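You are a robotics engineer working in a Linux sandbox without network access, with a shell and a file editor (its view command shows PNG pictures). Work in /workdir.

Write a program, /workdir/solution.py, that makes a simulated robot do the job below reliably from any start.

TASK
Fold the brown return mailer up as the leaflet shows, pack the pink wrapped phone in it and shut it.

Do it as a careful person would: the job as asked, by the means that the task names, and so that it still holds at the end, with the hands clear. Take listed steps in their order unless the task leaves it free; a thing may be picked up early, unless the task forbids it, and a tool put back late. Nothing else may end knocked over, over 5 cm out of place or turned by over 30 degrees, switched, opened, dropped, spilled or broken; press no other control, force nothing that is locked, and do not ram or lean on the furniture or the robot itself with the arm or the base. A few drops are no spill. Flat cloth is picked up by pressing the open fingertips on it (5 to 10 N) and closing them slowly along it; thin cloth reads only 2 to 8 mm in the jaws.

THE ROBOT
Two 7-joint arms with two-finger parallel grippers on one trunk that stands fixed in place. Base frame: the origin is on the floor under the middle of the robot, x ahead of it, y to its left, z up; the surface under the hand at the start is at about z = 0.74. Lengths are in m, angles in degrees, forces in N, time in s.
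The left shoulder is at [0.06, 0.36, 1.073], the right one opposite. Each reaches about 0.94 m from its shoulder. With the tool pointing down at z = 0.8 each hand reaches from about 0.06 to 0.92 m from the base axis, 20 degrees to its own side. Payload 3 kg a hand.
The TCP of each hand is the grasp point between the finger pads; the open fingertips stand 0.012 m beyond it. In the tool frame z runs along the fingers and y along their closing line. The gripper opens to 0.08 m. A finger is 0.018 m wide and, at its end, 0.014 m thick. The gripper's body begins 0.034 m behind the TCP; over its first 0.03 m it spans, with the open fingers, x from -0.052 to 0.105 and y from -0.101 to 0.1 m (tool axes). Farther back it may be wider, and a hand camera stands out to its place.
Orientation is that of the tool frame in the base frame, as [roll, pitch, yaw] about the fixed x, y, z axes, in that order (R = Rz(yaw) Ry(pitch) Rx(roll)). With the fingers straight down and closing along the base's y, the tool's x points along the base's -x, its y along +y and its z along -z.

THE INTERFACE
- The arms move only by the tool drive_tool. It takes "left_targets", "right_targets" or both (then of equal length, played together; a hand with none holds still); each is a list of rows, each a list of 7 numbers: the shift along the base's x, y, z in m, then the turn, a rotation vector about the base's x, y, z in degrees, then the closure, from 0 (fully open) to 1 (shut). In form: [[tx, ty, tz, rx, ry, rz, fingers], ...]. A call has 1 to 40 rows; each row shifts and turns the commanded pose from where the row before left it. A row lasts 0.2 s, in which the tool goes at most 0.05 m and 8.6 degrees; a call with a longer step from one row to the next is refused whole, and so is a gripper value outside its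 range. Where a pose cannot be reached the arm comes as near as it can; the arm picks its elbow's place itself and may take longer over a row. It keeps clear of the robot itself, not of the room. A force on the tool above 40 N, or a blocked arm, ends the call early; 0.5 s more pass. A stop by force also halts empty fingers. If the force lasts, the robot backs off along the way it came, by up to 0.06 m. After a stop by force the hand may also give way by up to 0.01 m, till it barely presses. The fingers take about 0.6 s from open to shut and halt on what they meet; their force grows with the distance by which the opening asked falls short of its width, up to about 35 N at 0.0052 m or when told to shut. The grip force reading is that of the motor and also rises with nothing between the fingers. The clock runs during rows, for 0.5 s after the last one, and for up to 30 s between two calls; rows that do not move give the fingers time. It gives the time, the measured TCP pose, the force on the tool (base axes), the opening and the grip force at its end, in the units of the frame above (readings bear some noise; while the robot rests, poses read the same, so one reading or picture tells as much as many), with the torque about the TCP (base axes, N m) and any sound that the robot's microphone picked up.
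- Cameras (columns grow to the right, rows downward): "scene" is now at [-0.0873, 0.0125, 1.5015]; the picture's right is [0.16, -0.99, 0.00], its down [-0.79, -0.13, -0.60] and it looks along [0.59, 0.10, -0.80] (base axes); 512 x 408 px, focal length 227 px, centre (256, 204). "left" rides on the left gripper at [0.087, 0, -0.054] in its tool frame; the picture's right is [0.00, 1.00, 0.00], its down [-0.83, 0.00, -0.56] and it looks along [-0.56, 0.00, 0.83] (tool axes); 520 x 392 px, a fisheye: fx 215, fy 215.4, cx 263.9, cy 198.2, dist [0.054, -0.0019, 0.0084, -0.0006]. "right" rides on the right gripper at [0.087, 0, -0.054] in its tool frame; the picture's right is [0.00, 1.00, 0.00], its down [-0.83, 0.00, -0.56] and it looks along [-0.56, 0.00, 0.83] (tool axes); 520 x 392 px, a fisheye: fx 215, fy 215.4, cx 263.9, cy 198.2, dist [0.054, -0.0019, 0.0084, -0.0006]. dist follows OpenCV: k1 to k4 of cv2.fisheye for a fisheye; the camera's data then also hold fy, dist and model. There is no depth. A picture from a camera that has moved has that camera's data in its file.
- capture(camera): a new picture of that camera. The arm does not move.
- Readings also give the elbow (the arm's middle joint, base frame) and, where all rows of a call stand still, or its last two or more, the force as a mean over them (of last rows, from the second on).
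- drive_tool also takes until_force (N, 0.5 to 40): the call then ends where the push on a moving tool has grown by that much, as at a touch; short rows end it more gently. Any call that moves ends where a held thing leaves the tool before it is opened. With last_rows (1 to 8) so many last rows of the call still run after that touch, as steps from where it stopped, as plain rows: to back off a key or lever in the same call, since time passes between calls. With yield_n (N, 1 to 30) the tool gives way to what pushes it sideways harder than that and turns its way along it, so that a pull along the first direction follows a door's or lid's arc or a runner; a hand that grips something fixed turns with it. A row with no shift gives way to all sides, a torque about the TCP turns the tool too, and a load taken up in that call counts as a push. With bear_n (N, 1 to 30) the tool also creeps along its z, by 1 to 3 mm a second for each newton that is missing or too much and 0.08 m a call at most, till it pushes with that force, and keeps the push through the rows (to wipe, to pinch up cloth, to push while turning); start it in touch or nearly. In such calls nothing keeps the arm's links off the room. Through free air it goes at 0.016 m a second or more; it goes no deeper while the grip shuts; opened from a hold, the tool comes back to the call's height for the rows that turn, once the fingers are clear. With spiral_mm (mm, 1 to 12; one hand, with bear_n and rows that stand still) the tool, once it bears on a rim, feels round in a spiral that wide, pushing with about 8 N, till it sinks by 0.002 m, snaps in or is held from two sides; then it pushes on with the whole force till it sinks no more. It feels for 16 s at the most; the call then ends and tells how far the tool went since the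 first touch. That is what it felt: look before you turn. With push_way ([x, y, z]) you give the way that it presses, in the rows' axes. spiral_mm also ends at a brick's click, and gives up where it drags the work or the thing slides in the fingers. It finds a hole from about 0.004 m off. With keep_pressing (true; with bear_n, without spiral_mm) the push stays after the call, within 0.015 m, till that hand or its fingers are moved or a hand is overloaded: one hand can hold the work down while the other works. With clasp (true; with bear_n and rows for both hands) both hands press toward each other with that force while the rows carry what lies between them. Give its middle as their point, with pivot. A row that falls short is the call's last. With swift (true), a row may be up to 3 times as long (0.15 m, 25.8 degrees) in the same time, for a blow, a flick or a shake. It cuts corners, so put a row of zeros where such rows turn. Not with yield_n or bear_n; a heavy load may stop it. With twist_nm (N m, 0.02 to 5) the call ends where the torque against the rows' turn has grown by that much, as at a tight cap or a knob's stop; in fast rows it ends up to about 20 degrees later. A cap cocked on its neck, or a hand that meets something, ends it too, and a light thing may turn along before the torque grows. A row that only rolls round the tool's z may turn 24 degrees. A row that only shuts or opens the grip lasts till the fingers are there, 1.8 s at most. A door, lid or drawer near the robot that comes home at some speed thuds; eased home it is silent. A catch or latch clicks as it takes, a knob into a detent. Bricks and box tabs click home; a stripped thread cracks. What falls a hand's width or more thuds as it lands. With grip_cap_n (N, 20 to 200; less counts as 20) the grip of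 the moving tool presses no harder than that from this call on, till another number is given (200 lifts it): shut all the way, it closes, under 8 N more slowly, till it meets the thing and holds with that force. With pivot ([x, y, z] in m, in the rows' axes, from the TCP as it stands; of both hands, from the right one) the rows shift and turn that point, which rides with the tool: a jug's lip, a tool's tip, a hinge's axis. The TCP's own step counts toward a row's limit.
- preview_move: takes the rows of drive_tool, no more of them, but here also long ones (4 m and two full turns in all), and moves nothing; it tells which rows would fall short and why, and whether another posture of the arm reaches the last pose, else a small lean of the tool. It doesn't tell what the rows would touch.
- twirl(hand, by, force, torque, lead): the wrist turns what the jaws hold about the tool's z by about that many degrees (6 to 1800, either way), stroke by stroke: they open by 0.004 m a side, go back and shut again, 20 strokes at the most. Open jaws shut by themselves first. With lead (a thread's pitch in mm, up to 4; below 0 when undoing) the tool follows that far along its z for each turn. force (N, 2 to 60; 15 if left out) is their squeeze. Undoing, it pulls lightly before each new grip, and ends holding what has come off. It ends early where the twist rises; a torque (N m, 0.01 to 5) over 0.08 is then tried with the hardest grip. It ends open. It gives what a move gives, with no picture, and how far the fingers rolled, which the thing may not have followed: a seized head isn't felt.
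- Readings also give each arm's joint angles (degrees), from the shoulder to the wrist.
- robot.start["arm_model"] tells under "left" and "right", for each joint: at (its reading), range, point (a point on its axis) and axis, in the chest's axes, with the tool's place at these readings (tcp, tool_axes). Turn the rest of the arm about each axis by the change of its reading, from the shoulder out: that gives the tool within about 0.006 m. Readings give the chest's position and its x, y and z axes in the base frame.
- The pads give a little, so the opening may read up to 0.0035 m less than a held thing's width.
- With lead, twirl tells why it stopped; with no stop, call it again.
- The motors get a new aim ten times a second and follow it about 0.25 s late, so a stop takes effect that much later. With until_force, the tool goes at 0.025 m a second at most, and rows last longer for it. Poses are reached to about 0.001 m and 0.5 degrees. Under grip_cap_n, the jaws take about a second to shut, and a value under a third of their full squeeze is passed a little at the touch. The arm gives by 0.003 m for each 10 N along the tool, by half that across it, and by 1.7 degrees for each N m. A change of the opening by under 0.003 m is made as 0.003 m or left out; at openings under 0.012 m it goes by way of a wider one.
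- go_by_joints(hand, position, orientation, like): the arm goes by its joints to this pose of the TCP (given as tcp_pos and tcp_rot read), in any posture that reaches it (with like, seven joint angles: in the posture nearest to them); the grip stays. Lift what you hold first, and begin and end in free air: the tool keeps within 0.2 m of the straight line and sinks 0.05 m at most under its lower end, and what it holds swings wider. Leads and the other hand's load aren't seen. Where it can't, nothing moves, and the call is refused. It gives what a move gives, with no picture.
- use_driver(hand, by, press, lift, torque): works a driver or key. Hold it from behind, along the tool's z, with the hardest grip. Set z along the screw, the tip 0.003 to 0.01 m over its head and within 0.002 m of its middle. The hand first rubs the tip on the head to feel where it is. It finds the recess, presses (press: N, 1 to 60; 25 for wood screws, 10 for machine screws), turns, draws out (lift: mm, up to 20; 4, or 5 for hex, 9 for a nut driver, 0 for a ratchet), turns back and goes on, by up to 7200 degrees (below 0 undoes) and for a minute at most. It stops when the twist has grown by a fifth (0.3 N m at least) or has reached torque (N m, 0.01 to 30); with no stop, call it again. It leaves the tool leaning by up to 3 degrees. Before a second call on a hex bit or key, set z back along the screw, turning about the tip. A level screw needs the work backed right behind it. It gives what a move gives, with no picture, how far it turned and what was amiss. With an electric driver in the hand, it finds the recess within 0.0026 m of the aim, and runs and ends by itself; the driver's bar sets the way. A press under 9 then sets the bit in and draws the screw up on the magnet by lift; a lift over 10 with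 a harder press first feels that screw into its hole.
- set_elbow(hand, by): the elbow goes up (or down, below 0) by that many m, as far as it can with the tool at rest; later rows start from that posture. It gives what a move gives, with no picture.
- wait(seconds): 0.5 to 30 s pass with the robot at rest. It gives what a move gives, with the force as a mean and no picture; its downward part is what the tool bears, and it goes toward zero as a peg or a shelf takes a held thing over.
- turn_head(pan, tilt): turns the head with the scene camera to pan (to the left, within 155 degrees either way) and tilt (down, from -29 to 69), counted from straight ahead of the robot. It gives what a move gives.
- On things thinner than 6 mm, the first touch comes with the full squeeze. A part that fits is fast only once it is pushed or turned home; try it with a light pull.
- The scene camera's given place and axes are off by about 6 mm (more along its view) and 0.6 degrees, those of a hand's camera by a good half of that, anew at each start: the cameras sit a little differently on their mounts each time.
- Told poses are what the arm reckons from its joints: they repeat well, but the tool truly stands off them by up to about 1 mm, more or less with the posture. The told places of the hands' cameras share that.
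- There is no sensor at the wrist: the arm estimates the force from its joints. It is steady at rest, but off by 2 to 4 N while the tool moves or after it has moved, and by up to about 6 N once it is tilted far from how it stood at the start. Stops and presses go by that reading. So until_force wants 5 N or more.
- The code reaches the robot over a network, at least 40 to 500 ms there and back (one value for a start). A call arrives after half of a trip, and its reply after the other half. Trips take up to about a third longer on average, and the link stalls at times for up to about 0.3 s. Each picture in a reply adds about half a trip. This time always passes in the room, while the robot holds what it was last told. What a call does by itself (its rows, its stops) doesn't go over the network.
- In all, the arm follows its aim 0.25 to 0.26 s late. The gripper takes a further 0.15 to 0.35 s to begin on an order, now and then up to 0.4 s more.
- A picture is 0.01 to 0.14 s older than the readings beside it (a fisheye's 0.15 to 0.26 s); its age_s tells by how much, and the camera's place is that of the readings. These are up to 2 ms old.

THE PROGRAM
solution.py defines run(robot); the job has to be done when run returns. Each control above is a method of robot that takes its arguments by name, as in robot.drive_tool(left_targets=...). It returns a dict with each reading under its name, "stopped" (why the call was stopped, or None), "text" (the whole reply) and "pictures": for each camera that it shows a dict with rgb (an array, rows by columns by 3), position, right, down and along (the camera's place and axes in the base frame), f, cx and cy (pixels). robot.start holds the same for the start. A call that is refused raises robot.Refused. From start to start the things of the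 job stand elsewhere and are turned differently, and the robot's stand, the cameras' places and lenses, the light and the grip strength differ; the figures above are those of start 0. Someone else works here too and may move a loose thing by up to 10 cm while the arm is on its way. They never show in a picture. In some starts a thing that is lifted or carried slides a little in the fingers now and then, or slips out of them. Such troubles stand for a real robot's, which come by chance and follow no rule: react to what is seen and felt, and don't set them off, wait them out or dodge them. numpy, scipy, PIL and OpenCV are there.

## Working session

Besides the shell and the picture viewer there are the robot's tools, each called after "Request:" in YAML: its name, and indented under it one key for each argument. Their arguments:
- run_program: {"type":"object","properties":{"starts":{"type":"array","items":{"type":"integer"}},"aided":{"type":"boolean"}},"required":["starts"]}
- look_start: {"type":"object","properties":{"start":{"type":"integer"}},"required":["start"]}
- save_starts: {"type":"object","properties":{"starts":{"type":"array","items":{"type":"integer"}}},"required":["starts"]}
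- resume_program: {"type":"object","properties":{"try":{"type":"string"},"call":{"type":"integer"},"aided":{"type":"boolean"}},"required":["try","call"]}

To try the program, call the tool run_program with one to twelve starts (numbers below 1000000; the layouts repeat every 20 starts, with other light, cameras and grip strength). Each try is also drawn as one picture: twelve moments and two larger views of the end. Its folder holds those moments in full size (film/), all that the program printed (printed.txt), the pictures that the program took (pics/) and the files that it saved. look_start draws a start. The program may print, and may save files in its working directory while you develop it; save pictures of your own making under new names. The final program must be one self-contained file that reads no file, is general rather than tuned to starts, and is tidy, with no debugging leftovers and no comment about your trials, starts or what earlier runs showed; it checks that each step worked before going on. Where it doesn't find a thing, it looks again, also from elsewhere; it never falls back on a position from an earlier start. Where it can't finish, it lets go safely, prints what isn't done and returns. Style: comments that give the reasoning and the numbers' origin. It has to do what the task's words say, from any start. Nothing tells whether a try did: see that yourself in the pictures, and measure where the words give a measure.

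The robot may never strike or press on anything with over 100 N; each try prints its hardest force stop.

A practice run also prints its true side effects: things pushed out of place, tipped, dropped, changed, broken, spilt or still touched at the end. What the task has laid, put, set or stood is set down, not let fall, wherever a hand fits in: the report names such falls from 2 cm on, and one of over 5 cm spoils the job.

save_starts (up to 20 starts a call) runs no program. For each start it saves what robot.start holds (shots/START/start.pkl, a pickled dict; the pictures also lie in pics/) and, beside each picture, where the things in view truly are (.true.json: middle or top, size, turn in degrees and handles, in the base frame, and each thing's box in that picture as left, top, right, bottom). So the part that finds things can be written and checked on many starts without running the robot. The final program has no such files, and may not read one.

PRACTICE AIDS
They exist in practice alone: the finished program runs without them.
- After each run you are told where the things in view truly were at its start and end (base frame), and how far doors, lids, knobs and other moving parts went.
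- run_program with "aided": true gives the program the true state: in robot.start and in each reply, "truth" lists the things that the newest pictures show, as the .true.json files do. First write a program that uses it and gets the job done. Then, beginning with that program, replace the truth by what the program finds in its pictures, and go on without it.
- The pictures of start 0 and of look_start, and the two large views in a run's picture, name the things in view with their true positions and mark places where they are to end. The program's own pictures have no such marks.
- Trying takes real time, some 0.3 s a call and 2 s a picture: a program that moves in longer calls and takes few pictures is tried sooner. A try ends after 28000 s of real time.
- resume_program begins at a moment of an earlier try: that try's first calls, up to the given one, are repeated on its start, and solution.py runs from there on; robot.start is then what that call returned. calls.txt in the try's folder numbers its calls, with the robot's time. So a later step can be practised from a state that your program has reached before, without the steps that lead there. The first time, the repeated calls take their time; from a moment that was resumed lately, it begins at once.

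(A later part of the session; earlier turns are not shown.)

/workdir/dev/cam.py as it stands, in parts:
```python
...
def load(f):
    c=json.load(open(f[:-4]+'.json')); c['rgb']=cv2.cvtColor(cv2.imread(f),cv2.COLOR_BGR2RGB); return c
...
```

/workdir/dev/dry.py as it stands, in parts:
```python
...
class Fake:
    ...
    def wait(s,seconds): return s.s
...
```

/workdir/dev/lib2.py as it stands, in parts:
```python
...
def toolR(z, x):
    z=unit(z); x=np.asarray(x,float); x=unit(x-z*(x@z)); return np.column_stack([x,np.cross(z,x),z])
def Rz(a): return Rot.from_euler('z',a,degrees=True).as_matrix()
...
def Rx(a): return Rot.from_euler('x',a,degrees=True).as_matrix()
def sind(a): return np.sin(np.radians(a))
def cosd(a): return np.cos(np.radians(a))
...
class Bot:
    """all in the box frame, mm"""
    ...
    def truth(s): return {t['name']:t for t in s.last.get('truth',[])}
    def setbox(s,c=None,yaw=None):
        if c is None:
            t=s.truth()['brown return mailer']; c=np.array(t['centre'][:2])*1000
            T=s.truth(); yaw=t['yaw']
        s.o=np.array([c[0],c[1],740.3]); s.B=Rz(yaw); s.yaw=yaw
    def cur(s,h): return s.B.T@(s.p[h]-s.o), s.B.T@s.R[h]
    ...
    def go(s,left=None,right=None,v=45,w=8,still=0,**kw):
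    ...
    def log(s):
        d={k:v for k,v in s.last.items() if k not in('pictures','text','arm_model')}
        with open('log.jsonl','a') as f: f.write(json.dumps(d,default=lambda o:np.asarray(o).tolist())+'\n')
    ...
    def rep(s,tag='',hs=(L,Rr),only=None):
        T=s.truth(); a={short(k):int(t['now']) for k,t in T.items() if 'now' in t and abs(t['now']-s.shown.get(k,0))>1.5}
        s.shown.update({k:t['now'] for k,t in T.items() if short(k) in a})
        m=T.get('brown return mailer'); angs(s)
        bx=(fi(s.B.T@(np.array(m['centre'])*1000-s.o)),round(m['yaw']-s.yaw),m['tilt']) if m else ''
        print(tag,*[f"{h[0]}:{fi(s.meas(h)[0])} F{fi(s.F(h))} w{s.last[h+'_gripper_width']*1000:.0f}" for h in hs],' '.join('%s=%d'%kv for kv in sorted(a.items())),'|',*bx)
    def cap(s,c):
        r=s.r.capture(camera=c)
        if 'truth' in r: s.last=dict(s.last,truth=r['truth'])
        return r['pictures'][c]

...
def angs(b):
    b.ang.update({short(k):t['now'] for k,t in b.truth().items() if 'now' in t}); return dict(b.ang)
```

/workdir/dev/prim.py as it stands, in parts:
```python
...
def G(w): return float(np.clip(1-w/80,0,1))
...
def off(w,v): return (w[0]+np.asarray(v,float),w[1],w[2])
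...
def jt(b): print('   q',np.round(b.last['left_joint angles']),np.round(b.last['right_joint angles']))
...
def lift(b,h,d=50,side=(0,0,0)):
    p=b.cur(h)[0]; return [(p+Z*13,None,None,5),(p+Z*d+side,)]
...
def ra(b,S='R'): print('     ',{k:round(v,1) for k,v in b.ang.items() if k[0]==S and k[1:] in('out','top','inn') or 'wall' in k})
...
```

```bash
cd /workdir; ls runs | tail -5; tail -5 runs/073_start17/calls.txt; ls runs/073_start17 runs/073_start17/film; tail -20 runs/073_start17/printed.txt; cat dev/dry.py; cat tmp/m.py; ls start0 start0/pics
```

```text
069_start17
070_start17
071_start17
072_start17
073_start17
184 358.4 s drive_tool
185 359.9 s drive_tool
186 361.9 s drive_tool
187 363.4 s drive_tool
188 365.6 s drive_tool
runs/073_start17:
calls.txt
film
film.png
log.jsonl
pics
printed.txt
solution.py

runs/073_start17/film:
00_292s.png
01_292s.png
02_308s.png
03_308s.png
04_325s.png
05_325s.png
06_343s.png
07_343s.png
08_362s.png
09_362s.png
10_366s.png
11_366s.png
11.5 0.0116 0.5 345.4
      {'Lout': 89.8, 'Linn': 108.0, 'Ltop': 70.5, 'fwall': 88.2, 'bwall': 88.4}
   !! ['heard: click']
11 0.011 0.9 349.0
      {'Lout': 89.6, 'Linn': 100.2, 'Ltop': 80.3, 'fwall': 88.2, 'bwall': 88.2}
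10.5 0.0104 1.0 352.2
      {'Lout': 89.6, 'Linn': 99.8, 'Ltop': 80.7, 'fwall': 88.4, 'bwall': 88.7}
10 0.0107 1.2 355.2
      {'Lout': 89.5, 'Linn': 99.2, 'Ltop': 81.2, 'fwall': 88.4, 'bwall': 88.6}
9.5 0.0096 0.8 358.4
      {'Lout': 89.5, 'Linn': 98.6, 'Ltop': 81.9, 'fwall': 88.4, 'bwall': 88.7}
10 0.0096 1.4 361.9
      {'Lout': 89.5, 'Linn': 98.2, 'Ltop': 82.3, 'fwall': 88.3, 'bwall': 88.7}
10.5 0.0107 0.9 365.6
      {'Lout': 89.5, 'Linn': 97.9, 'Ltop': 82.6, 'fwall': 88.4, 'bwall': 88.7}
# dry run of solution.py with a fake robot that just integrates the rows
import sys,pickle,json,numpy as np,importlib.util
from scipy.spatial.transform import Rotation as Rot
n=int(sys.argv[1]); st=pickle.load(open(f'/workdir/shots/{n}/start.pkl','rb'))
T={}
for c in ['scene','left','right']:
    for t in json.load(open(f'/workdir/shots/{n}/pics/000_{c}.true.json'))['things']: T[t['name']]=t
st['truth']=list(T.values())
class Fake:
    class Refused(Exception): pass
    dry=True
    def __init__(s): s.start=st; s.s=dict(st,text='')
    def drive_tool(s,**k):
        s.s=dict(s.s)
        for h in ('left','right'):
            rows=k.get(h+'_targets') or []
            assert len(rows)<=40
            for r in rows:
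                lim=3 if k.get('swift') else 1
                assert np.linalg.norm(r[:3])<=0.05*lim and np.linalg.norm(r[3:6])<=24*lim,r
                s.s[h+'_tcp_pos']=list(np.add(s.s[h+'_tcp_pos'],r[:3]))
                s.s[h+'_tcp_rot']=list((Rot.from_rotvec(r[3:6],degrees=True)*Rot.from_euler('xyz',s.s[h+'_tcp_rot'],degrees=True)).as_euler('xyz',degrees=True))
                s.s[h+'_gripper_width']=0.08*(1-r[6])
        s.s['t']=round(s.s['t']+0.5+0.2*max(len(k.get('left_targets') or []),len(k.get('right_targets') or [])),1)
        return s.s
    def capture(s,camera): return dict(s.s,pictures=st['pictures'])
    def wait(s,seconds): return s.s
sp=importlib.util.spec_from_file_location('s','/workdir/solution.py'); m=importlib.util.module_from_spec(sp); sp.loader.exec_module(m)
m.run(Fake())
import sys, cv2, numpy as np
# usage: m.py out cols scale rot files...
out,cols,sc,rot=sys.argv[1],int(sys.argv[2]),float(sys.argv[3]),int(sys.argv[4])
ims=[]
for f in sys.argv[5:]:
    im=cv2.imread(f)
    if rot: im=cv2.rotate(im,cv2.ROTATE_180)
    im=cv2.resize(im,None,fx=sc,fy=sc,interpolation=cv2.INTER_CUBIC if sc>1 else cv2.INTER_AREA)
    cv2.putText(im,f.split('/')[-1][:-4],(3,14),0,0.5,(0,255,255),1)
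    ims.append(im)
H=max(i.shape[0] for i in ims); W=max(i.shape[1] for i in ims)
ims=[cv2.copyMakeBorder(i,0,H-i.shape[0],0,W-i.shape[1],0) for i in ims]
while len(ims)%cols: ims.append(np.zeros_like(ims[0]))
cv2.imwrite(out,np.vstack([np.hstack(ims[r:r+cols]) for r in range(0,len(ims),cols)]))
start0:
pics

start0/pics:
000_left.json
000_left.png
000_right.json
000_right.png
000_scene.json
000_scene.png
```

View /workdir/runs/073_start17/film.png

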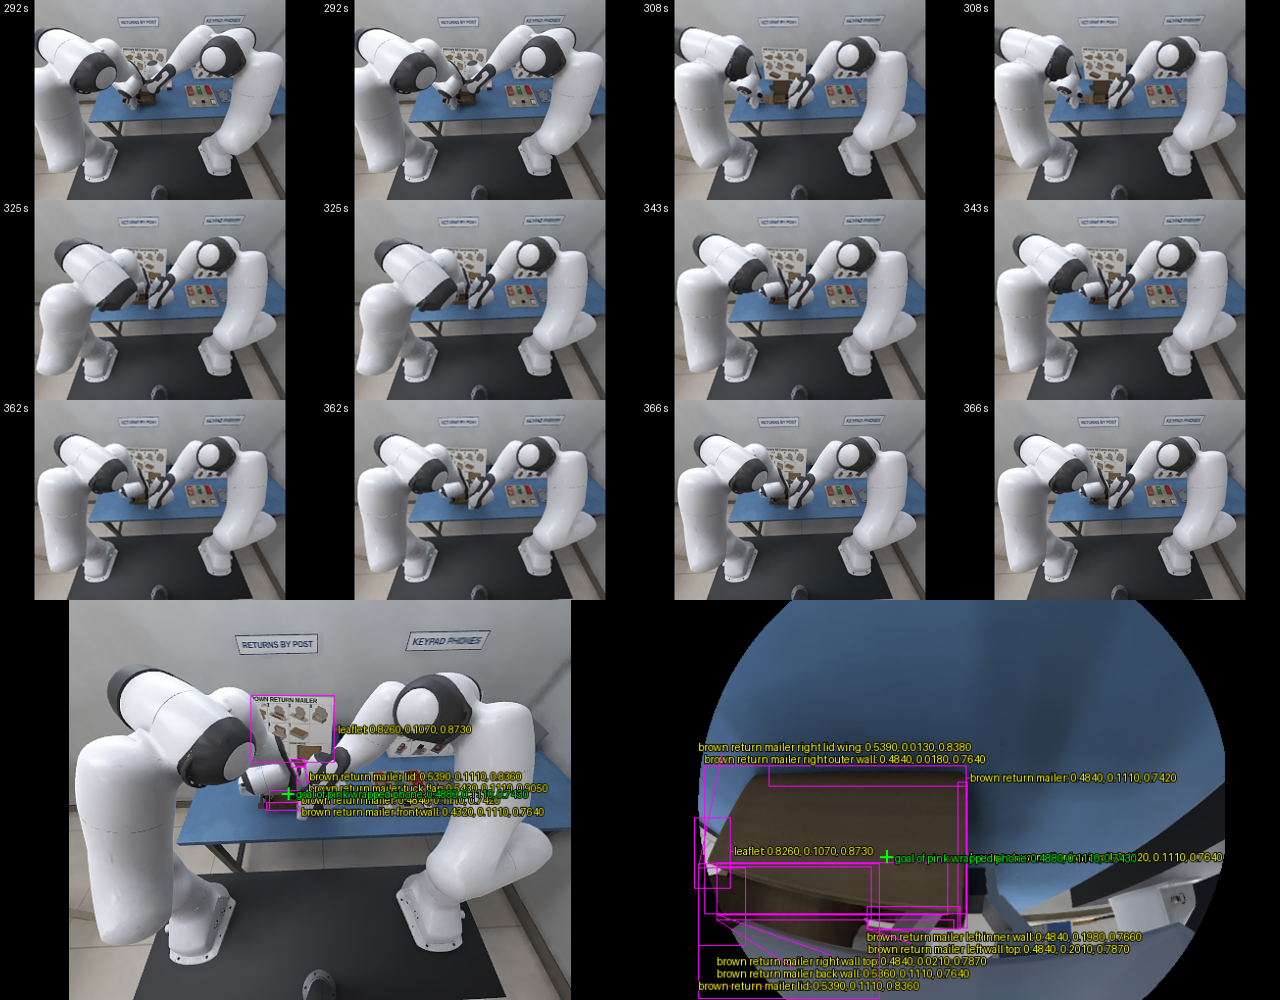

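```bash
cd /workdir; tail -1 runs/073_start17/log.jsonl | python3 -c "
import json,sys
d=json.loads(sys.stdin.read())
for k,v in d.items():
    if k!='truth': print(k,v)
for t in d['truth']: print({k:v for k,v in t.items() if k!='box'})
"
```

```text
stopped None
t 365.6
left_tcp_pos [0.4841, 0.2019, 0.7602]
left_tcp_rot [-179.9, -0.2, 179.9]
left_ft_force [-1.3, -2.5, -0.7]
left_wrist_torque [0.13, -0.01, 0.09]
left_gripper_width 0.0107
left_grasp_force 0.9
left_joint angles [61.7, 31.1, -32.8, 139.8, 51.5, 21.2, -16.9]
left_elbow [0.205, 0.185, 1.308]
right_tcp_pos [0.431, 0.0633, 0.7751]
right_tcp_rot [-178.1, 21.9, -89.4]
right_ft_force [2.3, 2.3, -1.7]
right_wrist_torque [-0.05, 0.18, 0.07]
right_gripper_width 0.0029
right_grasp_force 42.5
right_joint angles [17.2, 36.6, 27.7, 132.5, 0.1, -1.0, -52.5]
right_elbow [0.2849, -0.2501, 1.283]
left joints allow a turn about the tool's z of [280.0, -60.0]
chest position [-0.0, 0.0001, 1.0731]
chest axes [[1.0, 0.0, 0.0], [0.0, 1.0, 0.0], [0.0, 0.0, 1.0]]
head pan, tilt [-2.8, 54.7]
{'name': 'brown return mailer', 'centre': [0.484, 0.111, 0.742], 'size': [0.186, 0.103, 0.003], 'yaw': -90.0, 'tilt': 0, 'foot_top_z': [0.74, 0.743]}
{'name': 'pink wrapped phone', 'centre': [0.65, -0.125, 0.751], 'size': [0.126, 0.056, 0.022], 'yaw': 176.0, 'tilt': 0, 'foot_top_z': [0.74, 0.762]}
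{'name': 'brown return mailer inside', 'top': [0.488, 0.111, 0.743], 'size': [0.142, 0.076], 'yaw': -90.0}
{'name': 'brown return mailer left outer wall', 'centre': [0.484, 0.205, 0.764], 'moves': 'turns', 'axis': [1.0, 0.0, 0.0], 'pivot': [0.484, 0.204, 0.741], 'now': 89.5, 'shut_open': [90.0, 0.0]}
{'name': 'brown return mailer left inner wall', 'centre': [0.484, 0.198, 0.766], 'handles': [[0.484, 0.198, 0.751]], 'moves': 'turns', 'axis': [1.0, 0.0, 0.0], 'pivot': [0.484, 0.198, 0.787], 'now': 97.9, 'shut_open': [90.0, 0.0]}
{'name': 'brown return mailer left wall top', 'centre': [0.484, 0.201, 0.787], 'moves': 'turns', 'axis': [1.0, 0.0, 0.0], 'pivot': [0.484, 0.205, 0.786], 'now': 82.6, 'shut_open': [90.0, 0.0]}
{'name': 'brown return mailer left back ear', 'centre': [0.514, 0.201, 0.763], 'handles': [[0.496, 0.201, 0.76]], 'moves': 'turns', 'axis': [0.02, 0.0, 1.0], 'pivot': [0.536, 0.201, 0.765], 'now': 89.4, 'shut_open': [90.0, 0.0]}
{'name': 'brown return mailer left front ear', 'centre': [0.454, 0.201, 0.763], 'handles': [[0.471, 0.201, 0.76]], 'moves': 'turns', 'axis': [0.03, 0.0, -1.0], 'pivot': [0.432, 0.201, 0.765], 'now': 89.4, 'shut_open': [90.0, 0.0]}
{'name': 'brown return mailer right front ear', 'centre': [0.453, 0.021, 0.763], 'handles': [[0.471, 0.021, 0.76]], 'moves': 'turns', 'axis': [-0.03, 0.0, 1.0], 'pivot': [0.431, 0.021, 0.765], 'now': 89.4, 'shut_open': [90.0, 0.0]}
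{'name': 'brown return mailer front wall', 'centre': [0.432, 0.111, 0.764], 'moves': 'turns', 'axis': [0.0, 1.0, 0.0], 'pivot': [0.432, 0.111, 0.742], 'now': 88.4, 'shut_open': [90.0, 0.0]}
{'name': 'brown return mailer right inner wall', 'centre': [0.484, 0.025, 0.765], 'handles': [[0.484, 0.025, 0.751]], 'moves': 'turns', 'axis': [-1.0, 0.0, 0.0], 'pivot': [0.484, 0.024, 0.787], 'now': 91.1, 'shut_open': [90.0, 0.0]}
{'name': 'brown return mailer right wall top', 'centre': [0.484, 0.021, 0.787], 'moves': 'turns', 'axis': [-1.0, 0.0, 0.0], 'pivot': [0.484, 0.017, 0.787], 'now': 87.9, 'shut_open': [90.0, 0.0]}
{'name': 'brown return mailer right outer wall', 'centre': [0.484, 0.018, 0.764], 'moves': 'turns', 'axis': [-1.0, 0.0, 0.0], 'pivot': [0.484, 0.018, 0.742], 'now': 89.3, 'shut_open': [90.0, 0.0]}
{'name': 'brown return mailer right back ear', 'centre': [0.514, 0.021, 0.763], 'handles': [[0.496, 0.021, 0.76]], 'moves': 'turns', 'axis': [-0.02, 0.0, -1.0], 'pivot': [0.536, 0.021, 0.765], 'now': 89.4, 'shut_open': [90.0, 0.0]}
{'name': 'brown return mailer back wall', 'centre': [0.536, 0.111, 0.764], 'moves': 'turns', 'axis': [0.0, -1.0, 0.0], 'pivot': [0.535, 0.111, 0.742], 'now': 88.7, 'shut_open': [90.0, 0.0]}
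{'name': 'brown return mailer lid', 'centre': [0.539, 0.111, 0.836], 'moves': 'turns', 'axis': [0.0, -1.0, 0.0], 'pivot': [0.536, 0.111, 0.787], 'now': -2.0, 'shut_open': [90.0, 0.0]}
```

```bash
cd /workdir; cat >> dev/prim.py <<'EOF'
def frontpinch(s,x,lean,w,z=25):
    u=s*Xv; R=Rx(1.5)@toolR(-Z*cosd(lean)-u*sind(lean),u)
    return (np.array([s*x,-52.0,z])-R@[0,0,12.4],R,G(w))
EOF
cat > dev/e51.py <<'EOF'
def run(robot):
    b=Bot(robot); b.cap('left'); b.setbox(); b.g[Rr]=1; s=-1; W=L; H=Rr
    b.go(**{W:[(None,None,G(26))]},still=2)
    b.go(**{W:[(b.cur(W)[0]+Z*56,None,None,10)]})
    P=lambda z:(np.array([s*95,-8,z+12.4]),toolR(-Z,-Yv),1)
    b.go(**{W:[P(62)]},still=3); b.go(**{W:[(*P(50),6),(*P(42),2)]},still=1); b.rep('ridge'); ra(b,'L')
    b.go(**{W:[P(70)],H:[(None,None,G(40))]},still=2)
    p,R,g=frontpinch(-1,70,33,44)
    b.go(left=[off(P(120),[-30,-30,0]),(p+Z*70,R,g)],right=lift(b,H,70)+[(b.cur(H)[0]+[120,-20,130],)])
    b.go(left=[(p+Z*35,),(p,None,None,12),(p,None,1)],still=2); b.rep('held'); jt(b)
    b.cap('scene'); ph=b.truth()['pink wrapped phone']; c=b.B.T@(np.array(ph['centre'])*1000-b.o); a=ph['yaw']-b.yaw
    d=Rz(a)@Xv
    if d@[1,-1,0]<0: d=-d
    Rp=toolR(-Z,d); q=np.array([c[0],c[1],10+12.4])
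    b.go(right=[(q+Z*110,Rp,0),(q+Z*30,),(q,None,None,12),(q,None,1)],still=2); b.rep('grip'); jt(b)
    Rq=toolR(-Z,Xv); t=np.array([4,0,13+12.4])
    b.go(right=[(q+Z*20,None,None,8),(q+Z*90,),(t+[150,-60,75],Rq),(t+[0,-60,60],)]); b.rep('front'); jt(b)
    for w in ([0,-40,58],[0,-20,56],[0,0,55],[0,0,40],[0,0,25],[0,0,12],[0,0,5],[0,0,0]):
        b.go(right=[(t+w,None,None,8)]); b.cap('scene') if w[2]==55 else 0; b.rep(str(w))
    b.cap('left')
    b.go(right=[(None,None,G(62))],still=2); b.rep('open')
    b.go(right=[(t+Z*30,None,None,8),(t+Z*55,None,None,10),(t+[0,-60,70],None,None,15),(t+[120,-80,120],)]); b.cap('scene'); b.rep('out')
    print(b.truth().get('pink wrapped phone'))
EOF
cat dev/lib2.py dev/prim.py dev/e51.py > solution.py
```

```text
(no output)
```

Request:
resume_program:
  try: "073_start17"
  call: 188
  aided: true

```text
start 17: the program crashed; ended at 380 s after 9 calls; force stops 0; side effects: return box front is still touched; picture: runs/074_start17/film.png
truly, at the start (base frame, m): brown return mailer middle [0.426, 0.065, 0.741], turned -17.0 degrees; pink wrapped phone middle [0.539, -0.114, 0.751], turned 156.0 degrees; brown return mailer inside top [0.427, 0.068, 0.743], turned -17.0 degrees; red front shell middle [0.564, -0.318, 0.751], turned -90.0 degrees; white keypad middle [0.424, -0.318, 0.756], turned -90.0 degrees; brown return mailer right front ear middle [0.512, -0.038, 0.741], turned to -0.0 degrees (shut 90.0, open 0.0); green keypad board middle [0.564, -0.403, 0.754], turned -90.0 degrees; small display middle [0.424, -0.403, 0.755], turned -90.0 degrees; large parts board middle [0.507, -0.403, 0.746], turned -90.0 degrees; brown return mailer front wall middle [0.405, -0.006, 0.741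], turned to 0.0 degrees (shut 90.0, open 0.0); brown return mailer tuck flap middle [0.49, 0.27, 0.741], turned to -0.0 degrees (shut 90.0, open 0.0); brown return mailer right inner wall middle [0.586, 0.016, 0.741], turned to 0.0 degrees (shut 90.0, open 0.0); brown return mailer right wall top middle [0.562, 0.023, 0.741], turned to 0.0 degrees (shut 90.0, open 0.0); brown return mailer lid middle [0.469, 0.205, 0.741], turned to -0.0 degrees (shut 90.0, open 0.0); brown return mailer right outer wall middle [0.537, 0.03, 0.741], turned to -0.0 degrees (shut 90.0, open 0.0); brown return mailer left lid wing middle [0.376, 0.235, 0.741], turned to 0.0 degrees (shut 90.0, open 0.0)
truly, at the end (base frame, m): brown return mailer middle [0.485, 0.124, 0.742], turned -90.0 degrees; pink wrapped phone middle [0.65, -0.125, 0.751], turned 176.0 degrees; brown return mailer inside top [0.489, 0.124, 0.744], turned -90.0 degrees; brown return mailer left front ear middle [0.454, 0.214, 0.763], turned to 89.4 degrees (shut 90.0, open 0.0); brown return mailer left inner wall middle [0.484, 0.211, 0.765], turned to 85.1 degrees (shut 90.0, open 0.0); brown return mailer left wall top middle [0.484, 0.215, 0.787], turned to 94.0 degrees (shut 90.0, open 0.0); brown return mailer left outer wall middle [0.484, 0.218, 0.765], turned to 89.4 degrees (shut 90.0, open 0.0); brown return mailer front wall middle [0.433, 0.124, 0.764], turned to 89.2 degrees (shut 90.0, open 0.0); brown return mailer back wall middle [0.536, 0.125, 0.766], turned to 89.4 degrees (shut 90.0, open 0.0); brown return mailer left lid wing middle [0.537, 0.223, 0.84], turned to -0.3 degrees (shut 90.0, open 0.0); brown return mailer lid middle [0.537, 0.125, 0.838], turned to -1.0 degrees (shut 90.0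, open 0.0); brown return mailer right inner wall middle [0.485, 0.038, 0.766], turned to 91.1 degrees (shut 90.0, open 0.0); brown return mailer right wall top middle [0.485, 0.034, 0.788], turned to 87.9 degrees (shut 90.0, open 0.0); brown return mailer right lid wing middle [0.537, 0.027, 0.84], turned to 0.3 degrees (shut 90.0, open 0.0); brown return mailer right outer wall middle [0.485, 0.031, 0.765], turned to 89.3 degrees (shut 90.0, open 0.0); brown return mailer right back ear middle [0.515, 0.034, 0.764], turned to 89.4 degrees (shut 90.0, open 0.0)
truly, parts that move: brown return mailer right front ear turns from 90 (shut) to 0 (open) degrees: -0 at the start, -0 to -0 on the way, -0 at the end; brown return mailer front wall turns from 90 (shut) to 0 (open) degrees: 0 at the start, 0 to 89.2 on the way, 89.2 at the end; brown return mailer tuck flap turns from 90 (shut) to 0 (open) degrees: -0 at the start, -0 to 1.4 on the way, 1.4 at the end; brown return mailer right inner wall turns from 90 (shut) to 0 (open) degrees: 0 at the start, 0 to 91.1 on the way, 91.1 at the end; brown return mailer right wall top turns from 90 (shut) to 0 (open) degrees: 0 at the start, 0 to 87.9 on the way, 87.9 at the end; brown return mailer lid turns from 90 (shut) to 0 (open) degrees: -0 at the start, -2.4 to -0 on the way, -1 at the end; brown return mailer right outer wall turns from 90 (shut) to 0 (open) degrees: -0 at the start, -0 to 89.3 on the way, 89.3 at the end; brown return mailer left lid wing turns from 90 (shut) to 0 (open) degrees: 0 at the start, -0.3 to 0 on the way, -0.3 at the end
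ridge l:-95,-6,59 F2,-1,14 w0 r:48,-53,35 F-0,2,-2 w3 Lfear=89 Linn=87 Lout=90 Ltop=91 Rbear=89 Rinn=91 Rout=89 Rtop=87 bwall=89 fwall=88 | -0,-1,2 0 0
      {'Ltop': 91.5, 'Lout': 90.4, 'Linn': 87.6, 'fwall': 88.5, 'bwall': 89.3}
held l:-78,-52,34 F4,-1,4 w3 r:168,-73,165 F-0,1,-1 w40 Linn=85 Ltop=94 | -13,1,2 0 1
   q [ 128.  -46. -134.  152.  -52.   -1.  -52.] [-52.   9.  92. 152.  28.  14. -78.]
Traceback (most recent call last):
  File "solution.py", line 462, in run
    b.cap('scene'); ph=b.truth()['pink wrapped phone']; c=b.B.T@(np.array(ph['centre'])*1000-b.o); a=ph['yaw']-b.yaw
                       ~~~~~~~~~^^^^^^^^^^^^^^^^^^^^^^
KeyError: 'pink wrapped phone'
```

```bash
cd /workdir; cat > tmp/lg.py <<'EOF'
import json,sys,numpy as np
from scipy.spatial.transform import Rotation as Rot
import glob
run=glob.glob('/workdir/runs/%03d_*'%int(sys.argv[1]))[0]
for i,l in enumerate(open(run+'/log.jsonl')):
    d=json.loads(l); T={t['name']:t for t in d.get('truth',[])}; m=T.get('brown return mailer',{})
    f=lambda k,s=1:','.join('%.0f'%(x*s) for x in d[k])
    print(i,d['t'],'L',f('left_tcp_pos',1000),'F',f('left_ft_force'),'R',f('right_tcp_pos',1000),'F',f('right_ft_force'),m.get('centre'),m.get('yaw'),m.get('tilt'))
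EOF
python3 tmp/lg.py 74; cat runs/074_start17/calls.txt | tail -10
```

```text
0 367.1 L 484,202,759 F -2,-1,-2 R 431,63,775 F 2,0,-1 [0.484, 0.11, 0.742] -90.0 0
1 368.9 L 484,203,815 F -1,-1,0 R 430,63,775 F 1,0,-2 [0.483, 0.111, 0.742] -90.0 0
2 370.3 L 476,207,814 F -2,-1,-0 R 431,63,775 F 0,0,-2 [0.483, 0.111, 0.742] -90.0 1
3 372.3 L 478,206,799 F -1,-2,14 R 431,63,775 F 2,0,-2 [0.483, 0.111, 0.742] -90.0 0
4 373.5 L 477,207,822 F 1,0,-4 R 430,63,775 F 1,0,-2 [0.483, 0.111, 0.741] -90.0 0
5 377.6 L 433,189,844 F -1,0,-0 R 411,-57,905 F 1,0,-0 [0.483, 0.111, 0.741] -90.0 0
6 380.3 L 432,189,774 F -1,-4,4 R 411,-58,905 F 1,0,-1 [0.485, 0.124, 0.742] -90.0 1
188 365.6 s drive_tool
189 365.7 s capture
190 367.1 s drive_tool
191 368.9 s drive_tool
192 370.3 s drive_tool
193 372.3 s drive_tool
194 373.5 s drive_tool
195 377.6 s drive_tool
196 380.3 s drive_tool
197 380.3 s capture
```

```bash
cd /workdir; cat > dev/e52.py <<'EOF'
def run(robot):
    b=Bot(robot); b.cap('left'); b.setbox(); s=-1; W=L; H=Rr
    p,R,g=frontpinch(-1,56,32,44,28)
    b.go(left=[(np.array([-125,-38,132]),),(p+Z*70,R,g)],right=lift(b,H,70)+[(b.cur(H)[0]+[120,-20,130],)])
    b.go(left=[(p+Z*35,),(p,None,None,12),(p,None,1)],still=2); b.rep('held'); jt(b)
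    c=b.B.T@(np.array([650,-125,751])-b.o); a=176-b.yaw
    d=Rz(a)@Xv
    if d@[1,-1,0]<0: d=-d
    Rp=toolR(-Z,d); q=np.array([c[0],c[1],10+12.4])
    b.go(right=[(q+Z*110,Rp,0),(q+Z*30,),(q,None,None,12),(q,None,1)],still=2); b.cap('right'); b.rep('grip'); jt(b)
    Rq=toolR(-Z,Xv); t=np.array([6,0,13+12.4])
    b.go(right=[(q+Z*20,None,None,8),(q+Z*90,),(t+[150,-60,75],Rq),(t+[0,-60,60],)]); b.cap('left'); b.rep('front'); jt(b)
    for w in ([0,-40,58],[0,-20,56],[0,0,55],[0,0,40],[0,0,25],[0,0,12],[0,0,5],[0,0,0]):
        b.go(right=[(t+w,None,None,8)]); b.cap('right') if w[2]==55 else 0; b.rep(str(w))
    b.cap('right')
    b.go(right=[(None,None,G(62))],still=2); b.rep('open')
    b.go(right=[(t+Z*30,None,None,8),(t+Z*55,None,None,10),(t+[0,-60,70],None,None,15),(t+[120,-80,120],)]); b.cap('scene'); b.rep('out')
    print(b.truth().get('pink wrapped phone'))
EOF
cat dev/lib2.py dev/prim.py dev/e52.py > solution.py
```

```text
(no output)
```

Request:
resume_program:
  try: "074_start17"
  call: 194
  aided: true

```text
start 17: the program ran to its end; ended at 408 s after 20 calls; force stops 0; side effects: return box front is still touched; picture: runs/075_start17/film.png
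truly, at the start (base frame, m): brown return mailer middle [0.426, 0.065, 0.741], turned -17.0 degrees; pink wrapped phone middle [0.539, -0.114, 0.751], turned 156.0 degrees; brown return mailer inside top [0.427, 0.068, 0.743], turned -17.0 degrees; red front shell middle [0.564, -0.318, 0.751], turned -90.0 degrees; white keypad middle [0.424, -0.318, 0.756], turned -90.0 degrees; brown return mailer right front ear middle [0.512, -0.038, 0.741], turned to -0.0 degrees (shut 90.0, open 0.0); green keypad board middle [0.564, -0.403, 0.754], turned -90.0 degrees; small display middle [0.424, -0.403, 0.755], turned -90.0 degrees; large parts board middle [0.507, -0.403, 0.746], turned -90.0 degrees; brown return mailer front wall middle [0.405, -0.006, 0.741], turned to 0.0 degrees (shut 90.0, open 0.0); brown return mailer tuck flap middle [0.49, 0.27, 0.741], turned to -0.0 degrees (shut 90.0, open 0.0); brown return mailer right inner wall middle [0.586, 0.016, 0.741], turned to 0.0 degrees (shut 90.0, open 0.0); brown return mailer right wall top middle [0.562, 0.023, 0.741], turned to 0.0 degrees (shut 90.0, open 0.0); brown return mailer lid middle [0.469, 0.205, 0.741], turned to -0.0 degrees (shut 90.0, open 0.0); brown return mailer right outer wall middle [0.537, 0.03, 0.741], turned to -0.0 degrees (shut 90.0, open 0.0); brown return mailer left lid wing middle [0.376, 0.235, 0.741], turned to 0.0 degrees (shut 90.0, open 0.0)
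truly, at the end (base frame, m): brown return mailer middle [0.483, 0.111, 0.742], turned -90.0 degrees; pink wrapped phone middle [0.485, 0.107, 0.754], turned -90.0 degrees; brown return mailer inside top [0.487, 0.111, 0.743], turned -90.0 degrees; brown return mailer left inner wall middle [0.483, 0.197, 0.765], turned to 87.8 degrees (shut 90.0, open 0.0); brown return mailer left wall top middle [0.483, 0.201, 0.787], turned to 91.3 degrees (shut 90.0, open 0.0); brown return mailer left outer wall middle [0.483, 0.204, 0.764], turned to 89.3 degrees (shut 90.0, open 0.0); brown return mailer front wall middle [0.431, 0.111, 0.764], turned to 88.8 degrees (shut 90.0, open 0.0); brown return mailer back wall middle [0.535, 0.111, 0.764], turned to 89.1 degrees (shut 90.0, open 0.0); brown return mailer right wall top middle [0.483, 0.02, 0.787], turned to 87.9 degrees (shut 90.0, open 0.0); brown return mailer left lid wing middle [0.563, 0.208, 0.83], turned to -0.3 degrees (shut 90.0, open 0.0); brown return mailer right outer wall middle [0.483, 0.017, 0.764], turned to 89.3 degrees (shut 90.0, open 0.0); brown return mailer lid middle [0.563, 0.111, 0.828], turned to -32.6 degrees (shut 90.0, open 0.0); brown return mailer right lid wing middle [0.563, 0.013, 0.83], turned to 0.3 degrees (shut 90.0, open 0.0); brown return mailer tuck flap middle [0.6, 0.11, 0.886], turned to 1.2 degrees (shut 90.0, open 0.0); white keypad middle [0.424, -0.318, 0.756], turned -90.0 degrees; red front shell middle [0.564, -0.318, 0.751], turned -90.0 degrees
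truly, parts that move: brown return mailer right front ear turns from 90 (shut) to 0 (open) degrees: -0 at the start, -0 to 89.4 on the way, 89.4 at the end; brown return mailer front wall turns from 90 (shut) to 0 (open) degrees: 0 at the start, 0 to 89.3 on the way, 88.8 at the end; brown return mailer tuck flap turns from 90 (shut) to 0 (open) degrees: -0 at the start, -0 to 1.4 on the way, 1.2 at the end; brown return mailer right inner wall turns from 90 (shut) to 0 (open) degrees: 0 at the start, 0 to 91.1 on the way, 91.1 at the end; brown return mailer right wall top turns from 90 (shut) to 0 (open) degrees: 0 at the start, 0 to 87.9 on the way, 87.9 at the end; brown return mailer lid turns from 90 (shut) to 0 (open) degrees: -0 at the start, -64.9 to -0 on the way, -32.6 at the end; brown return mailer right outer wall turns from 90 (shut) to 0 (open) degrees: -0 at the start, -0 to 89.3 on the way, 89.3 at the end; brown return mailer left lid wing turns from 90 (shut) to 0 (open) degrees: 0 at the start, -0.3 to 0 on the way, -0.3 at the end
held l:-63,-53,37 F2,-1,1 w3 r:168,-72,165 F-0,1,-0 w40 Lfear=89 Linn=87 Lout=89 Ltop=91 Rfear=89 Rinn=91 Rout=89 Rtop=87 bwall=89 fwall=89 | -0,-1,2 0 1
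   q [ 131.  -45. -134.  151.  -55.   -1.  -47.] [-52.  10.  92. 153.  27.  14. -78.]
grip l:-63,-53,37 F1,-0,-0 w3 r:235,167,23 F1,0,-0 w55  | -0,-1,2 0 1
   q [ 131.  -45. -134.  151.  -55.   -1.  -47.] [ 11.  43.  11. 105. -13.  33.  34.]
front l:-64,-53,37 F1,-0,-1 w3 r:5,-60,85 F1,0,-1 w55  | -0,-1,2 0 1
   q [ 131.  -45. -134.  151.  -55.   -1.  -47.] [ 20.  34.  32. 117. -30.  37. -18.]
[0, -40, 58] l:-63,-52,37 F0,-0,-1 w3 r:4,-40,83 F1,-1,-2 w55 lid=-5 | 0,0,2 0 0
[0, -20, 56] l:-63,-52,38 F1,1,2 w3 r:4,-21,80 F-0,-2,-1 w55 lid=-14 | 0,1,2 0 0
[0, 0, 55] l:-63,-52,38 F0,2,2 w3 r:5,-0,80 F-1,-2,-1 w55 Lbear=89 Rbear=89 bwall=85 lid=-24 | 0,1,2 0 1
[0, 0, 40] l:-63,-52,38 F0,1,2 w3 r:4,-0,66 F-0,-1,2 w55 lid=-30 | 0,1,2 0 0
[0, 0, 25] l:-63,-52,38 F-0,1,1 w3 r:4,1,52 F-0,-1,3 w55 lid=-39 | 0,0,2 0 0
[0, 0, 12] l:-63,-52,38 F-1,0,2 w3 r:4,1,39 F0,-1,3 w55 lid=-50 | 0,0,2 0 0
[0, 0, 5] l:-63,-52,38 F-1,0,1 w3 r:4,1,32 F-0,-0,3 w55 lid=-58 | 0,0,2 0 0
[0, 0, 0] l:-63,-52,38 F-1,-1,1 w3 r:4,1,27 F1,0,4 w55 lid=-64 | 0,0,2 0 0
open l:-63,-53,38 F1,-2,1 w3 r:4,1,29 F2,1,4 w61 lid=-60 | 1,-1,2 0 0
out l:-63,-52,37 F1,0,-1 w3 r:124,-80,145 F-1,1,-1 w62 bwall=89 lid=-32 | 0,0,2 0 0
{'name': 'pink wrapped phone', 'centre': [0.485, 0.107, 0.754], 'size': [0.126, 0.056, 0.022], 'yaw': -90.0, 'tilt': 0, 'foot_top_z': [0.743, 0.765]}
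```

```bash
cd /workdir; cat >> dev/prim.py <<'EOF'
HL=np.array([0,52.3,46.5])
def onlid(lam,w):
    """pose given for the upright lid, turned with the lid by lam (forward)"""
    return (HL+Rx(lam)@(w[0]-HL),Rx(lam)@w[1],w[2])
def toppinch(s,w,du=0,x=55):
    R=toolR(-Z*cosd(4)+s*Xv*sind(4),-s*Xv)
    return (HL+[s*x,0,98+du]-R[:,2]*12.4,R,G(w))
def wingpose(s,x,n,w,u=62,tau=20):
    """front finger's pad-side tip corner at x, n in front of the lid's mid-plane"""
    R=toolR(-s*Xv*cosd(tau)-Z*sind(tau),-Z)
    return (HL+[s*(x+9*sind(tau)),-n+w/2,u]-R[:,2]*12.4,R,G(w))
def wing(b,s,wait=20):
    W=Rr if s>0 else L; w=50
    def C1(a,r): return wingpose(s,82+r*cosd(a)+1.5*sind(a),r*sind(a)-1.5*cosd(a)-14,w)
    def C2(a,r,w=w): return wingpose(s,82+r*cosd(a)+1.5*sind(a),r*sind(a)-1.5*cosd(a),w)
    c0=C1(-20,24)
    b.go(**{W:[off(c0,[s*70,-30,40]),off(c0,[s*40,0,0]),c0]}); b.cap(W); b.rep('behind'); jt(b)
    for grp in (((-10,24),(0,24),(10,24),(20,24)),((30,24),(40,25),(50,27),(60,29)),((70,33),(80,37),(90,40))):
        b.go(**{W:[C1(*g) for g in grp]}); b.rep('w%d'%grp[-1][0])
    b.go(**{W:[C2(a,26) for a in (100,110,120,130,140)]}); b.rep('w140')
    b.go(**{W:[C2(145,28,30),wingpose(s,52,15,24),wingpose(s,50,12,16)]}); b.rep('in')
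    p,R,g=wingpose(s,50,4.5,6)
    b.go(**{W:[(p,R,1)]},still=3); b.rep('squeezed')
    if wait: b.last=b.r.wait(seconds=wait); b.rep('waited')
def wingoff(b,s):
    W=Rr if s>0 else L
    b.go(**{W:[(*wingpose(s,52,22,36),6),(*wingpose(s,70,26,40),10),(*wingpose(s,100,26,40),10),wingpose(s,150,26,40,u=90)]}); b.rep('off')
EOF
cat > dev/e53.py <<'EOF'
def run(robot):
    b=Bot(robot); b.cap('scene'); b.setbox(); b.g[L]=1; lam=angs(b)['lid']
    s=-1
    b.go(left=[(None,None,G(36))],still=2)
    c=b.cur(L); b.go(left=[(c[0]-c[1][:,2]*45,None,None,15),(c[0]+[-130,-10,110],)])
    b.go(right=[(np.array([40,0,260]),toppinch(s,60)[1]),onlid(lam,toppinch(s,60,50))]); jt(b)
    b.go(right=[(*onlid(lam,toppinch(s,60,0)),12),onlid(lam,toppinch(s,0,0))],still=2); b.cap('scene'); b.rep('top')
    b.go(right=[onlid(a,toppinch(s,0,-0.5)) for a in np.linspace(lam,0,8)[1:]]); b.rep('upright')
    wing(b,s); wingoff(b,s); b.cap('scene'); b.rep()
EOF
cat dev/lib2.py dev/prim.py dev/e53.py > solution.py; tail -2 runs/075_start17/calls.txt
```

```text
213 407.5 s drive_tool
214 407.6 s capture
```

Request:
resume_program:
  try: "075_start17"
  call: 214
  aided: true

```text
start 17: the program ran to its end; ended at 415 s after 4 calls; force stops 0; side effects: none; picture: runs/076_start17/film.png
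truly, at the start (base frame, m): brown return mailer middle [0.426, 0.065, 0.741], turned -17.0 degrees; pink wrapped phone middle [0.539, -0.114, 0.751], turned 156.0 degrees; brown return mailer inside top [0.427, 0.068, 0.743], turned -17.0 degrees; red front shell middle [0.564, -0.318, 0.751], turned -90.0 degrees; white keypad middle [0.424, -0.318, 0.756], turned -90.0 degrees; brown return mailer right front ear middle [0.512, -0.038, 0.741], turned to -0.0 degrees (shut 90.0, open 0.0); green keypad board middle [0.564, -0.403, 0.754], turned -90.0 degrees; small display middle [0.424, -0.403, 0.755], turned -90.0 degrees; large parts board middle [0.507, -0.403, 0.746], turned -90.0 degrees; brown return mailer front wall middle [0.405, -0.006, 0.741], turned to 0.0 degrees (shut 90.0, open 0.0); brown return mailer tuck flap middle [0.49, 0.27, 0.741], turned to -0.0 degrees (shut 90.0, open 0.0); brown return mailer right inner wall middle [0.586, 0.016, 0.741], turned to 0.0 degrees (shut 90.0, open 0.0); brown return mailer right wall top middle [0.562, 0.023, 0.741], turned to 0.0 degrees (shut 90.0, open 0.0); brown return mailer lid middle [0.469, 0.205, 0.741], turned to -0.0 degrees (shut 90.0, open 0.0); brown return mailer right outer wall middle [0.537, 0.03, 0.741], turned to -0.0 degrees (shut 90.0, open 0.0); brown return mailer left lid wing middle [0.376, 0.235, 0.741], turned to 0.0 degrees (shut 90.0, open 0.0)
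truly, at the end (base frame, m): brown return mailer middle [0.483, 0.11, 0.741], turned -90.0 degrees; pink wrapped phone middle [0.485, 0.107, 0.754], turned -90.0 degrees; brown return mailer inside top [0.487, 0.11, 0.743], turned -90.0 degrees; brown return mailer tuck flap middle [0.6, 0.11, 0.886], turned to 1.2 degrees (shut 90.0, open 0.0); brown return mailer lid middle [0.562, 0.111, 0.828], turned to -32.6 degrees (shut 90.0, open 0.0); brown return mailer left lid wing middle [0.563, 0.208, 0.829], turned to -0.3 degrees (shut 90.0, open 0.0); brown return mailer left wall top middle [0.483, 0.201, 0.786], turned to 91.3 degrees (shut 90.0, open 0.0); brown return mailer left front ear middle [0.453, 0.201, 0.763], turned to 89.4 degrees (shut 90.0, open 0.0); brown return mailer left outer wall middle [0.483, 0.204, 0.764], turned to 89.3 degrees (shut 90.0, open 0.0); brown return mailer left inner wall middle [0.483, 0.197, 0.765], turned to 87.8 degrees (shut 90.0, open 0.0); brown return mailer right lid wing middle [0.563, 0.013, 0.83], turned to 0.3 degrees (shut 90.0, open 0.0); brown return mailer back wall middle [0.535, 0.11, 0.764], turned to 89.2 degrees (shut 90.0, open 0.0); brown return mailer right wall top middle [0.483, 0.02, 0.787], turned to 87.9 degrees (shut 90.0, open 0.0); brown return mailer front wall middle [0.431, 0.11, 0.764], turned to 89.0 degrees (shut 90.0, open 0.0); brown return mailer right back ear middle [0.513, 0.02, 0.763], turned to 89.4 degrees (shut 90.0, open 0.0); brown return mailer right inner wall middle [0.483, 0.024, 0.765], turned to 91.1 degrees (shut 90.0, open 0.0)
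truly, parts that move: brown return mailer right front ear turns from 90 (shut) to 0 (open) degrees: -0 at the start, -0 to -0 on the way, -0 at the end; brown return mailer front wall turns from 90 (shut) to 0 (open) degrees: 0 at the start, 0 to 89.3 on the way, 89 at the end; brown return mailer tuck flap turns from 90 (shut) to 0 (open) degrees: -0 at the start, -0 to 1.4 on the way, 1.2 at the end; brown return mailer right inner wall turns from 90 (shut) to 0 (open) degrees: 0 at the start, 0 to 91.1 on the way, 91.1 at the end; brown return mailer right wall top turns from 90 (shut) to 0 (open) degrees: 0 at the start, 0 to 87.9 on the way, 87.9 at the end; brown return mailer lid turns from 90 (shut) to 0 (open) degrees: -0 at the start, -64.9 to -0 on the way, -32.6 at the end; brown return mailer right outer wall turns from 90 (shut) to 0 (open) degrees: -0 at the start, -0 to 89.3 on the way, 89.3 at the end; brown return mailer left lid wing turns from 90 (shut) to 0 (open) degrees: 0 at the start, -0.3 to 0 on the way, -0.3 at the end
   !! ['right hand out of reach, approached as far as the arm can: row 9 (row 9: the arm is stretched; short by 0.035 m and 6.0 degrees)']
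STOPPED None
```

```bash
cd /workdir; cat dev/fk.py; python3 - <<'EOF'
import pickle,json,numpy as np
for n in range(20):
    st=pickle.load(open(f'/workdir/shots/{n}/start.pkl','rb'))
    T={}
    for c in ['scene','left','right']:
        for t in json.load(open(f'/workdir/shots/{n}/pics/000_{c}.true.json'))['things']: T[t['name']]=t
    f=lambda k:('%.2f,%.2f,%.0f'%(*T[k]['centre'][:2],T[k].get('yaw',0))) if k in T else '-'
    others={k:f(k) for k in T if 'mailer' not in k and 'phone' not in k and k in('leaflet','large parts board','parts tray')}
    print(n,f('brown return mailer'),'|',f('pink wrapped phone'),others,np.round(st['chest position'],3))
print([k for k in T if 'mailer' not in k])
print(st['arm_model']['left'])
EOF
```

```text
import pickle, numpy as np
from scipy.spatial.transform import Rotation as Rot
np.set_printoptions(precision=3,suppress=True,linewidth=200)
S=pickle.load(open('/workdir/shots/16/start.pkl','rb'))
AM=S['arm_model']; CH=np.array([0,0,1.073])
def fk(h,q):
    m=AM[h]; R=np.eye(3); t=np.zeros(3); P=[];A=[]
    for i in range(7):
        p=R@m['point'][i]+t; a=R@m['axis'][i]; P.append(p); A.append(a)
        D=Rot.from_rotvec(a*np.radians(q[i]-m['at'][i])).as_matrix(); R=D@R; t=D@(t-p)+p
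    return np.array(P)+CH,np.array(A),R@m['tcp']+t+CH,R@np.array(m['tool_axes']).T
if __name__=='__main__':
    for h in AM: print(h,AM[h]['axis'],AM[h]['tcp'],AM[h]['tool_axes'])
    for h,q in (('left',[-6.6, 25.0, -0.6, 140.4, 43.6, 21.4, -137.5]),('right',[50.3, 60.6, 4.3, 69.6, -9.1, 54.5, 57.4])):
        P,A,t,R=fk(h,q); print(h); print(np.hstack([P,A])); print(t); print(R)
def ik(h,p,R,q0,fix=None,it=60):
    q=np.array(q0,float)
    for _ in range(it):
        P,A,t,Rc=fk(h,q); e=np.r_[p-t,Rot.from_matrix(R@Rc.T).as_rotvec()*0.3]
        J=np.vstack([np.cross(A,t-P).T,A.T*0.3])
        if fix is not None: J[:,fix]=0
        dq=J.T@np.linalg.solve(J@J.T+1e-5*np.eye(6),e); q+=np.degrees(dq*min(1,0.3/max(1e-9,abs(dq).max())))
        if np.linalg.norm(e)<1e-5: break
    return q,np.linalg.norm(e)
0 0.51,0.18,48 | 0.46,-0.10,-7 {} [-0.    -0.     1.073]
1 0.46,0.09,118 | 0.53,-0.23,158 {} [-0.    -0.     1.073]
2 0.41,0.10,-28 | 0.46,-0.10,1 {'leaflet': '0.73,0.16,-99'} [ 0.    -0.     1.073]
3 0.47,0.14,-39 | 0.50,-0.09,8 {'large parts board': '0.51,-0.30,-90'} [-0.     0.     1.073]
4 0.56,0.13,35 | 0.48,-0.13,158 {'large parts board': '0.51,-0.35,-90'} [ 0.    -0.     1.073]
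5 0.39,0.11,-113 | 0.37,-0.13,164 {} [ 0.    -0.     1.073]
6 0.40,0.11,-115 | 0.41,-0.13,29 {'leaflet': '0.78,0.21,-90'} [ 0.    -0.     1.073]
7 0.46,0.13,-22 | 0.51,-0.07,84 {'leaflet': '0.77,0.20,-97'} [0.    0.    1.073]
8 0.45,0.17,-54 | 0.61,-0.05,10 {} [-0.     0.     1.073]
9 0.41,0.14,180 | 0.46,-0.15,-18 {'leaflet': '0.80,0.12,-92', 'large parts board': '0.46,-0.40,-90'} [-0.    -0.     1.073]
10 0.41,0.09,21 | 0.40,-0.16,-97 {'leaflet': '0.73,0.09,-88'} [-0.    -0.     1.073]
11 0.43,-0.02,-21 | 0.51,-0.21,150 {'large parts board': '0.46,-0.45,-90'} [ 0.    -0.     1.073]
12 0.49,0.06,-28 | 0.40,-0.12,-21 {} [-0.     0.     1.073]
13 0.50,0.24,-57 | 0.40,-0.14,35 {} [-0.     0.     1.073]
14 0.42,0.25,-151 | 0.46,-0.08,-178 {'leaflet': '0.71,0.12,-89'} [0.    0.    1.073]
15 0.59,0.06,30 | 0.82,-0.06,150 {} [-0.     0.     1.073]
16 0.48,0.27,1 | 0.37,0.04,97 {} [-0.    -0.     1.073]
17 0.43,0.07,-17 | 0.54,-0.11,156 {'large parts board': '0.51,-0.40,-90'} [-0.     0.     1.073]
18 0.59,0.12,167 | 0.80,-0.13,-29 {} [ 0.    -0.     1.073]
19 0.36,0.08,-77 | 0.44,-0.15,120 {'leaflet': '0.74,0.17,-98'} [-0.    -0.     1.073]
['pink wrapped phone', 'tape dispenser', 'red front shell', 'leaflet', 'green keypad board']
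{'at': [4.83, -15.29, 6.08, 141.44, 1.99, 53.75, 9.55], 'range': [[-164.0, 164.0], [-99.0, 99.0], [-164.0, 164.0], [6.0, 174.0], [-164.0, 164.0], [-33.0, 179.0], [-209.0, 119.0]], 'point': [[0.06, 0.36, 0.0], [0.06, 0.36, 0.0], [-0.023, 0.367, 0.3048], [0.0551, 0.3516, 0.3264], [0.4082, 0.2895, 0.1661], [0.4082, 0.2895, 0.1661], [0.4951, 0.2749, 0.0591]], 'axis': [[0.0, 0.0, -1.0], [0.0842, 0.9965, 0.0], [0.2627, -0.0222, -0.9646], [0.1855, 0.9822, 0.0279], [-0.7957, 0.1335, 0.5908], [0.1654, 0.9862, -0.0001], [-0.0006, 0.0002, 1.0]], 'slides': [False, False, False, False, False, False, False], 'tcp': [0.4951, 0.2749, -0.0409], 'tool_axes': [[-1.0, -0.0005, -0.0006], [-0.0005, 1.0, -0.0002], [0.0006, -0.0002, -1.0]]}
```

```bash
cd /workdir; cat >> dev/prim.py <<'EOF'
def drag(b,h,c,yaw,dz=3):
    p,R=b.cur(h); d=b.B.T@(np.array([c[0],c[1],740.3])-b.o); da=(yaw-b.yaw+180)%360-180
    n=int(max(np.linalg.norm(d)/10,abs(da)/4))+1
    T=lambda f,z:(Rz(da*f)@p+d*f+Z*z,Rz(da*f)@R)
    b.go(**{h:[(*T(0,dz),None,3)]+[T(f,dz) for f in np.arange(1,n+1)/n]+[(*T(1,0),None,3)]}); b.setbox(c,yaw); b.rep('dragged')
EOF
cat > dev/e53.py <<'EOF'
def run(robot):
    b=Bot(robot); b.cap('scene'); b.setbox(); b.g[L]=1; lam=angs(b)['lid']
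    s=-1
    b.go(right=[(np.array([200,-80,200]),)])
    drag(b,L,[420,35],-90); b.setbox()
    b.go(left=[(None,None,G(36))],still=2)
    c=b.cur(L); b.go(left=[(c[0]-c[1][:,2]*45,None,None,15),(c[0]+[-150,-10,110],)])
    b.go(right=[(np.array([40,20,250]),toppinch(s,60)[1]),onlid(lam,toppinch(s,60,50))]); jt(b)
    b.go(right=[(*onlid(lam,toppinch(s,60,0)),12),onlid(lam,toppinch(s,0,0))],still=2); b.cap('scene'); b.rep('top')
    b.go(right=[onlid(a,toppinch(s,0,-0.5)) for a in np.linspace(lam,0,8)[1:]]); b.rep('upright')
    wing(b,s); wingoff(b,s); b.cap('scene'); b.rep()
EOF
cat dev/lib2.py dev/prim.py dev/e53.py > solution.py
```

```text
(no output)
```

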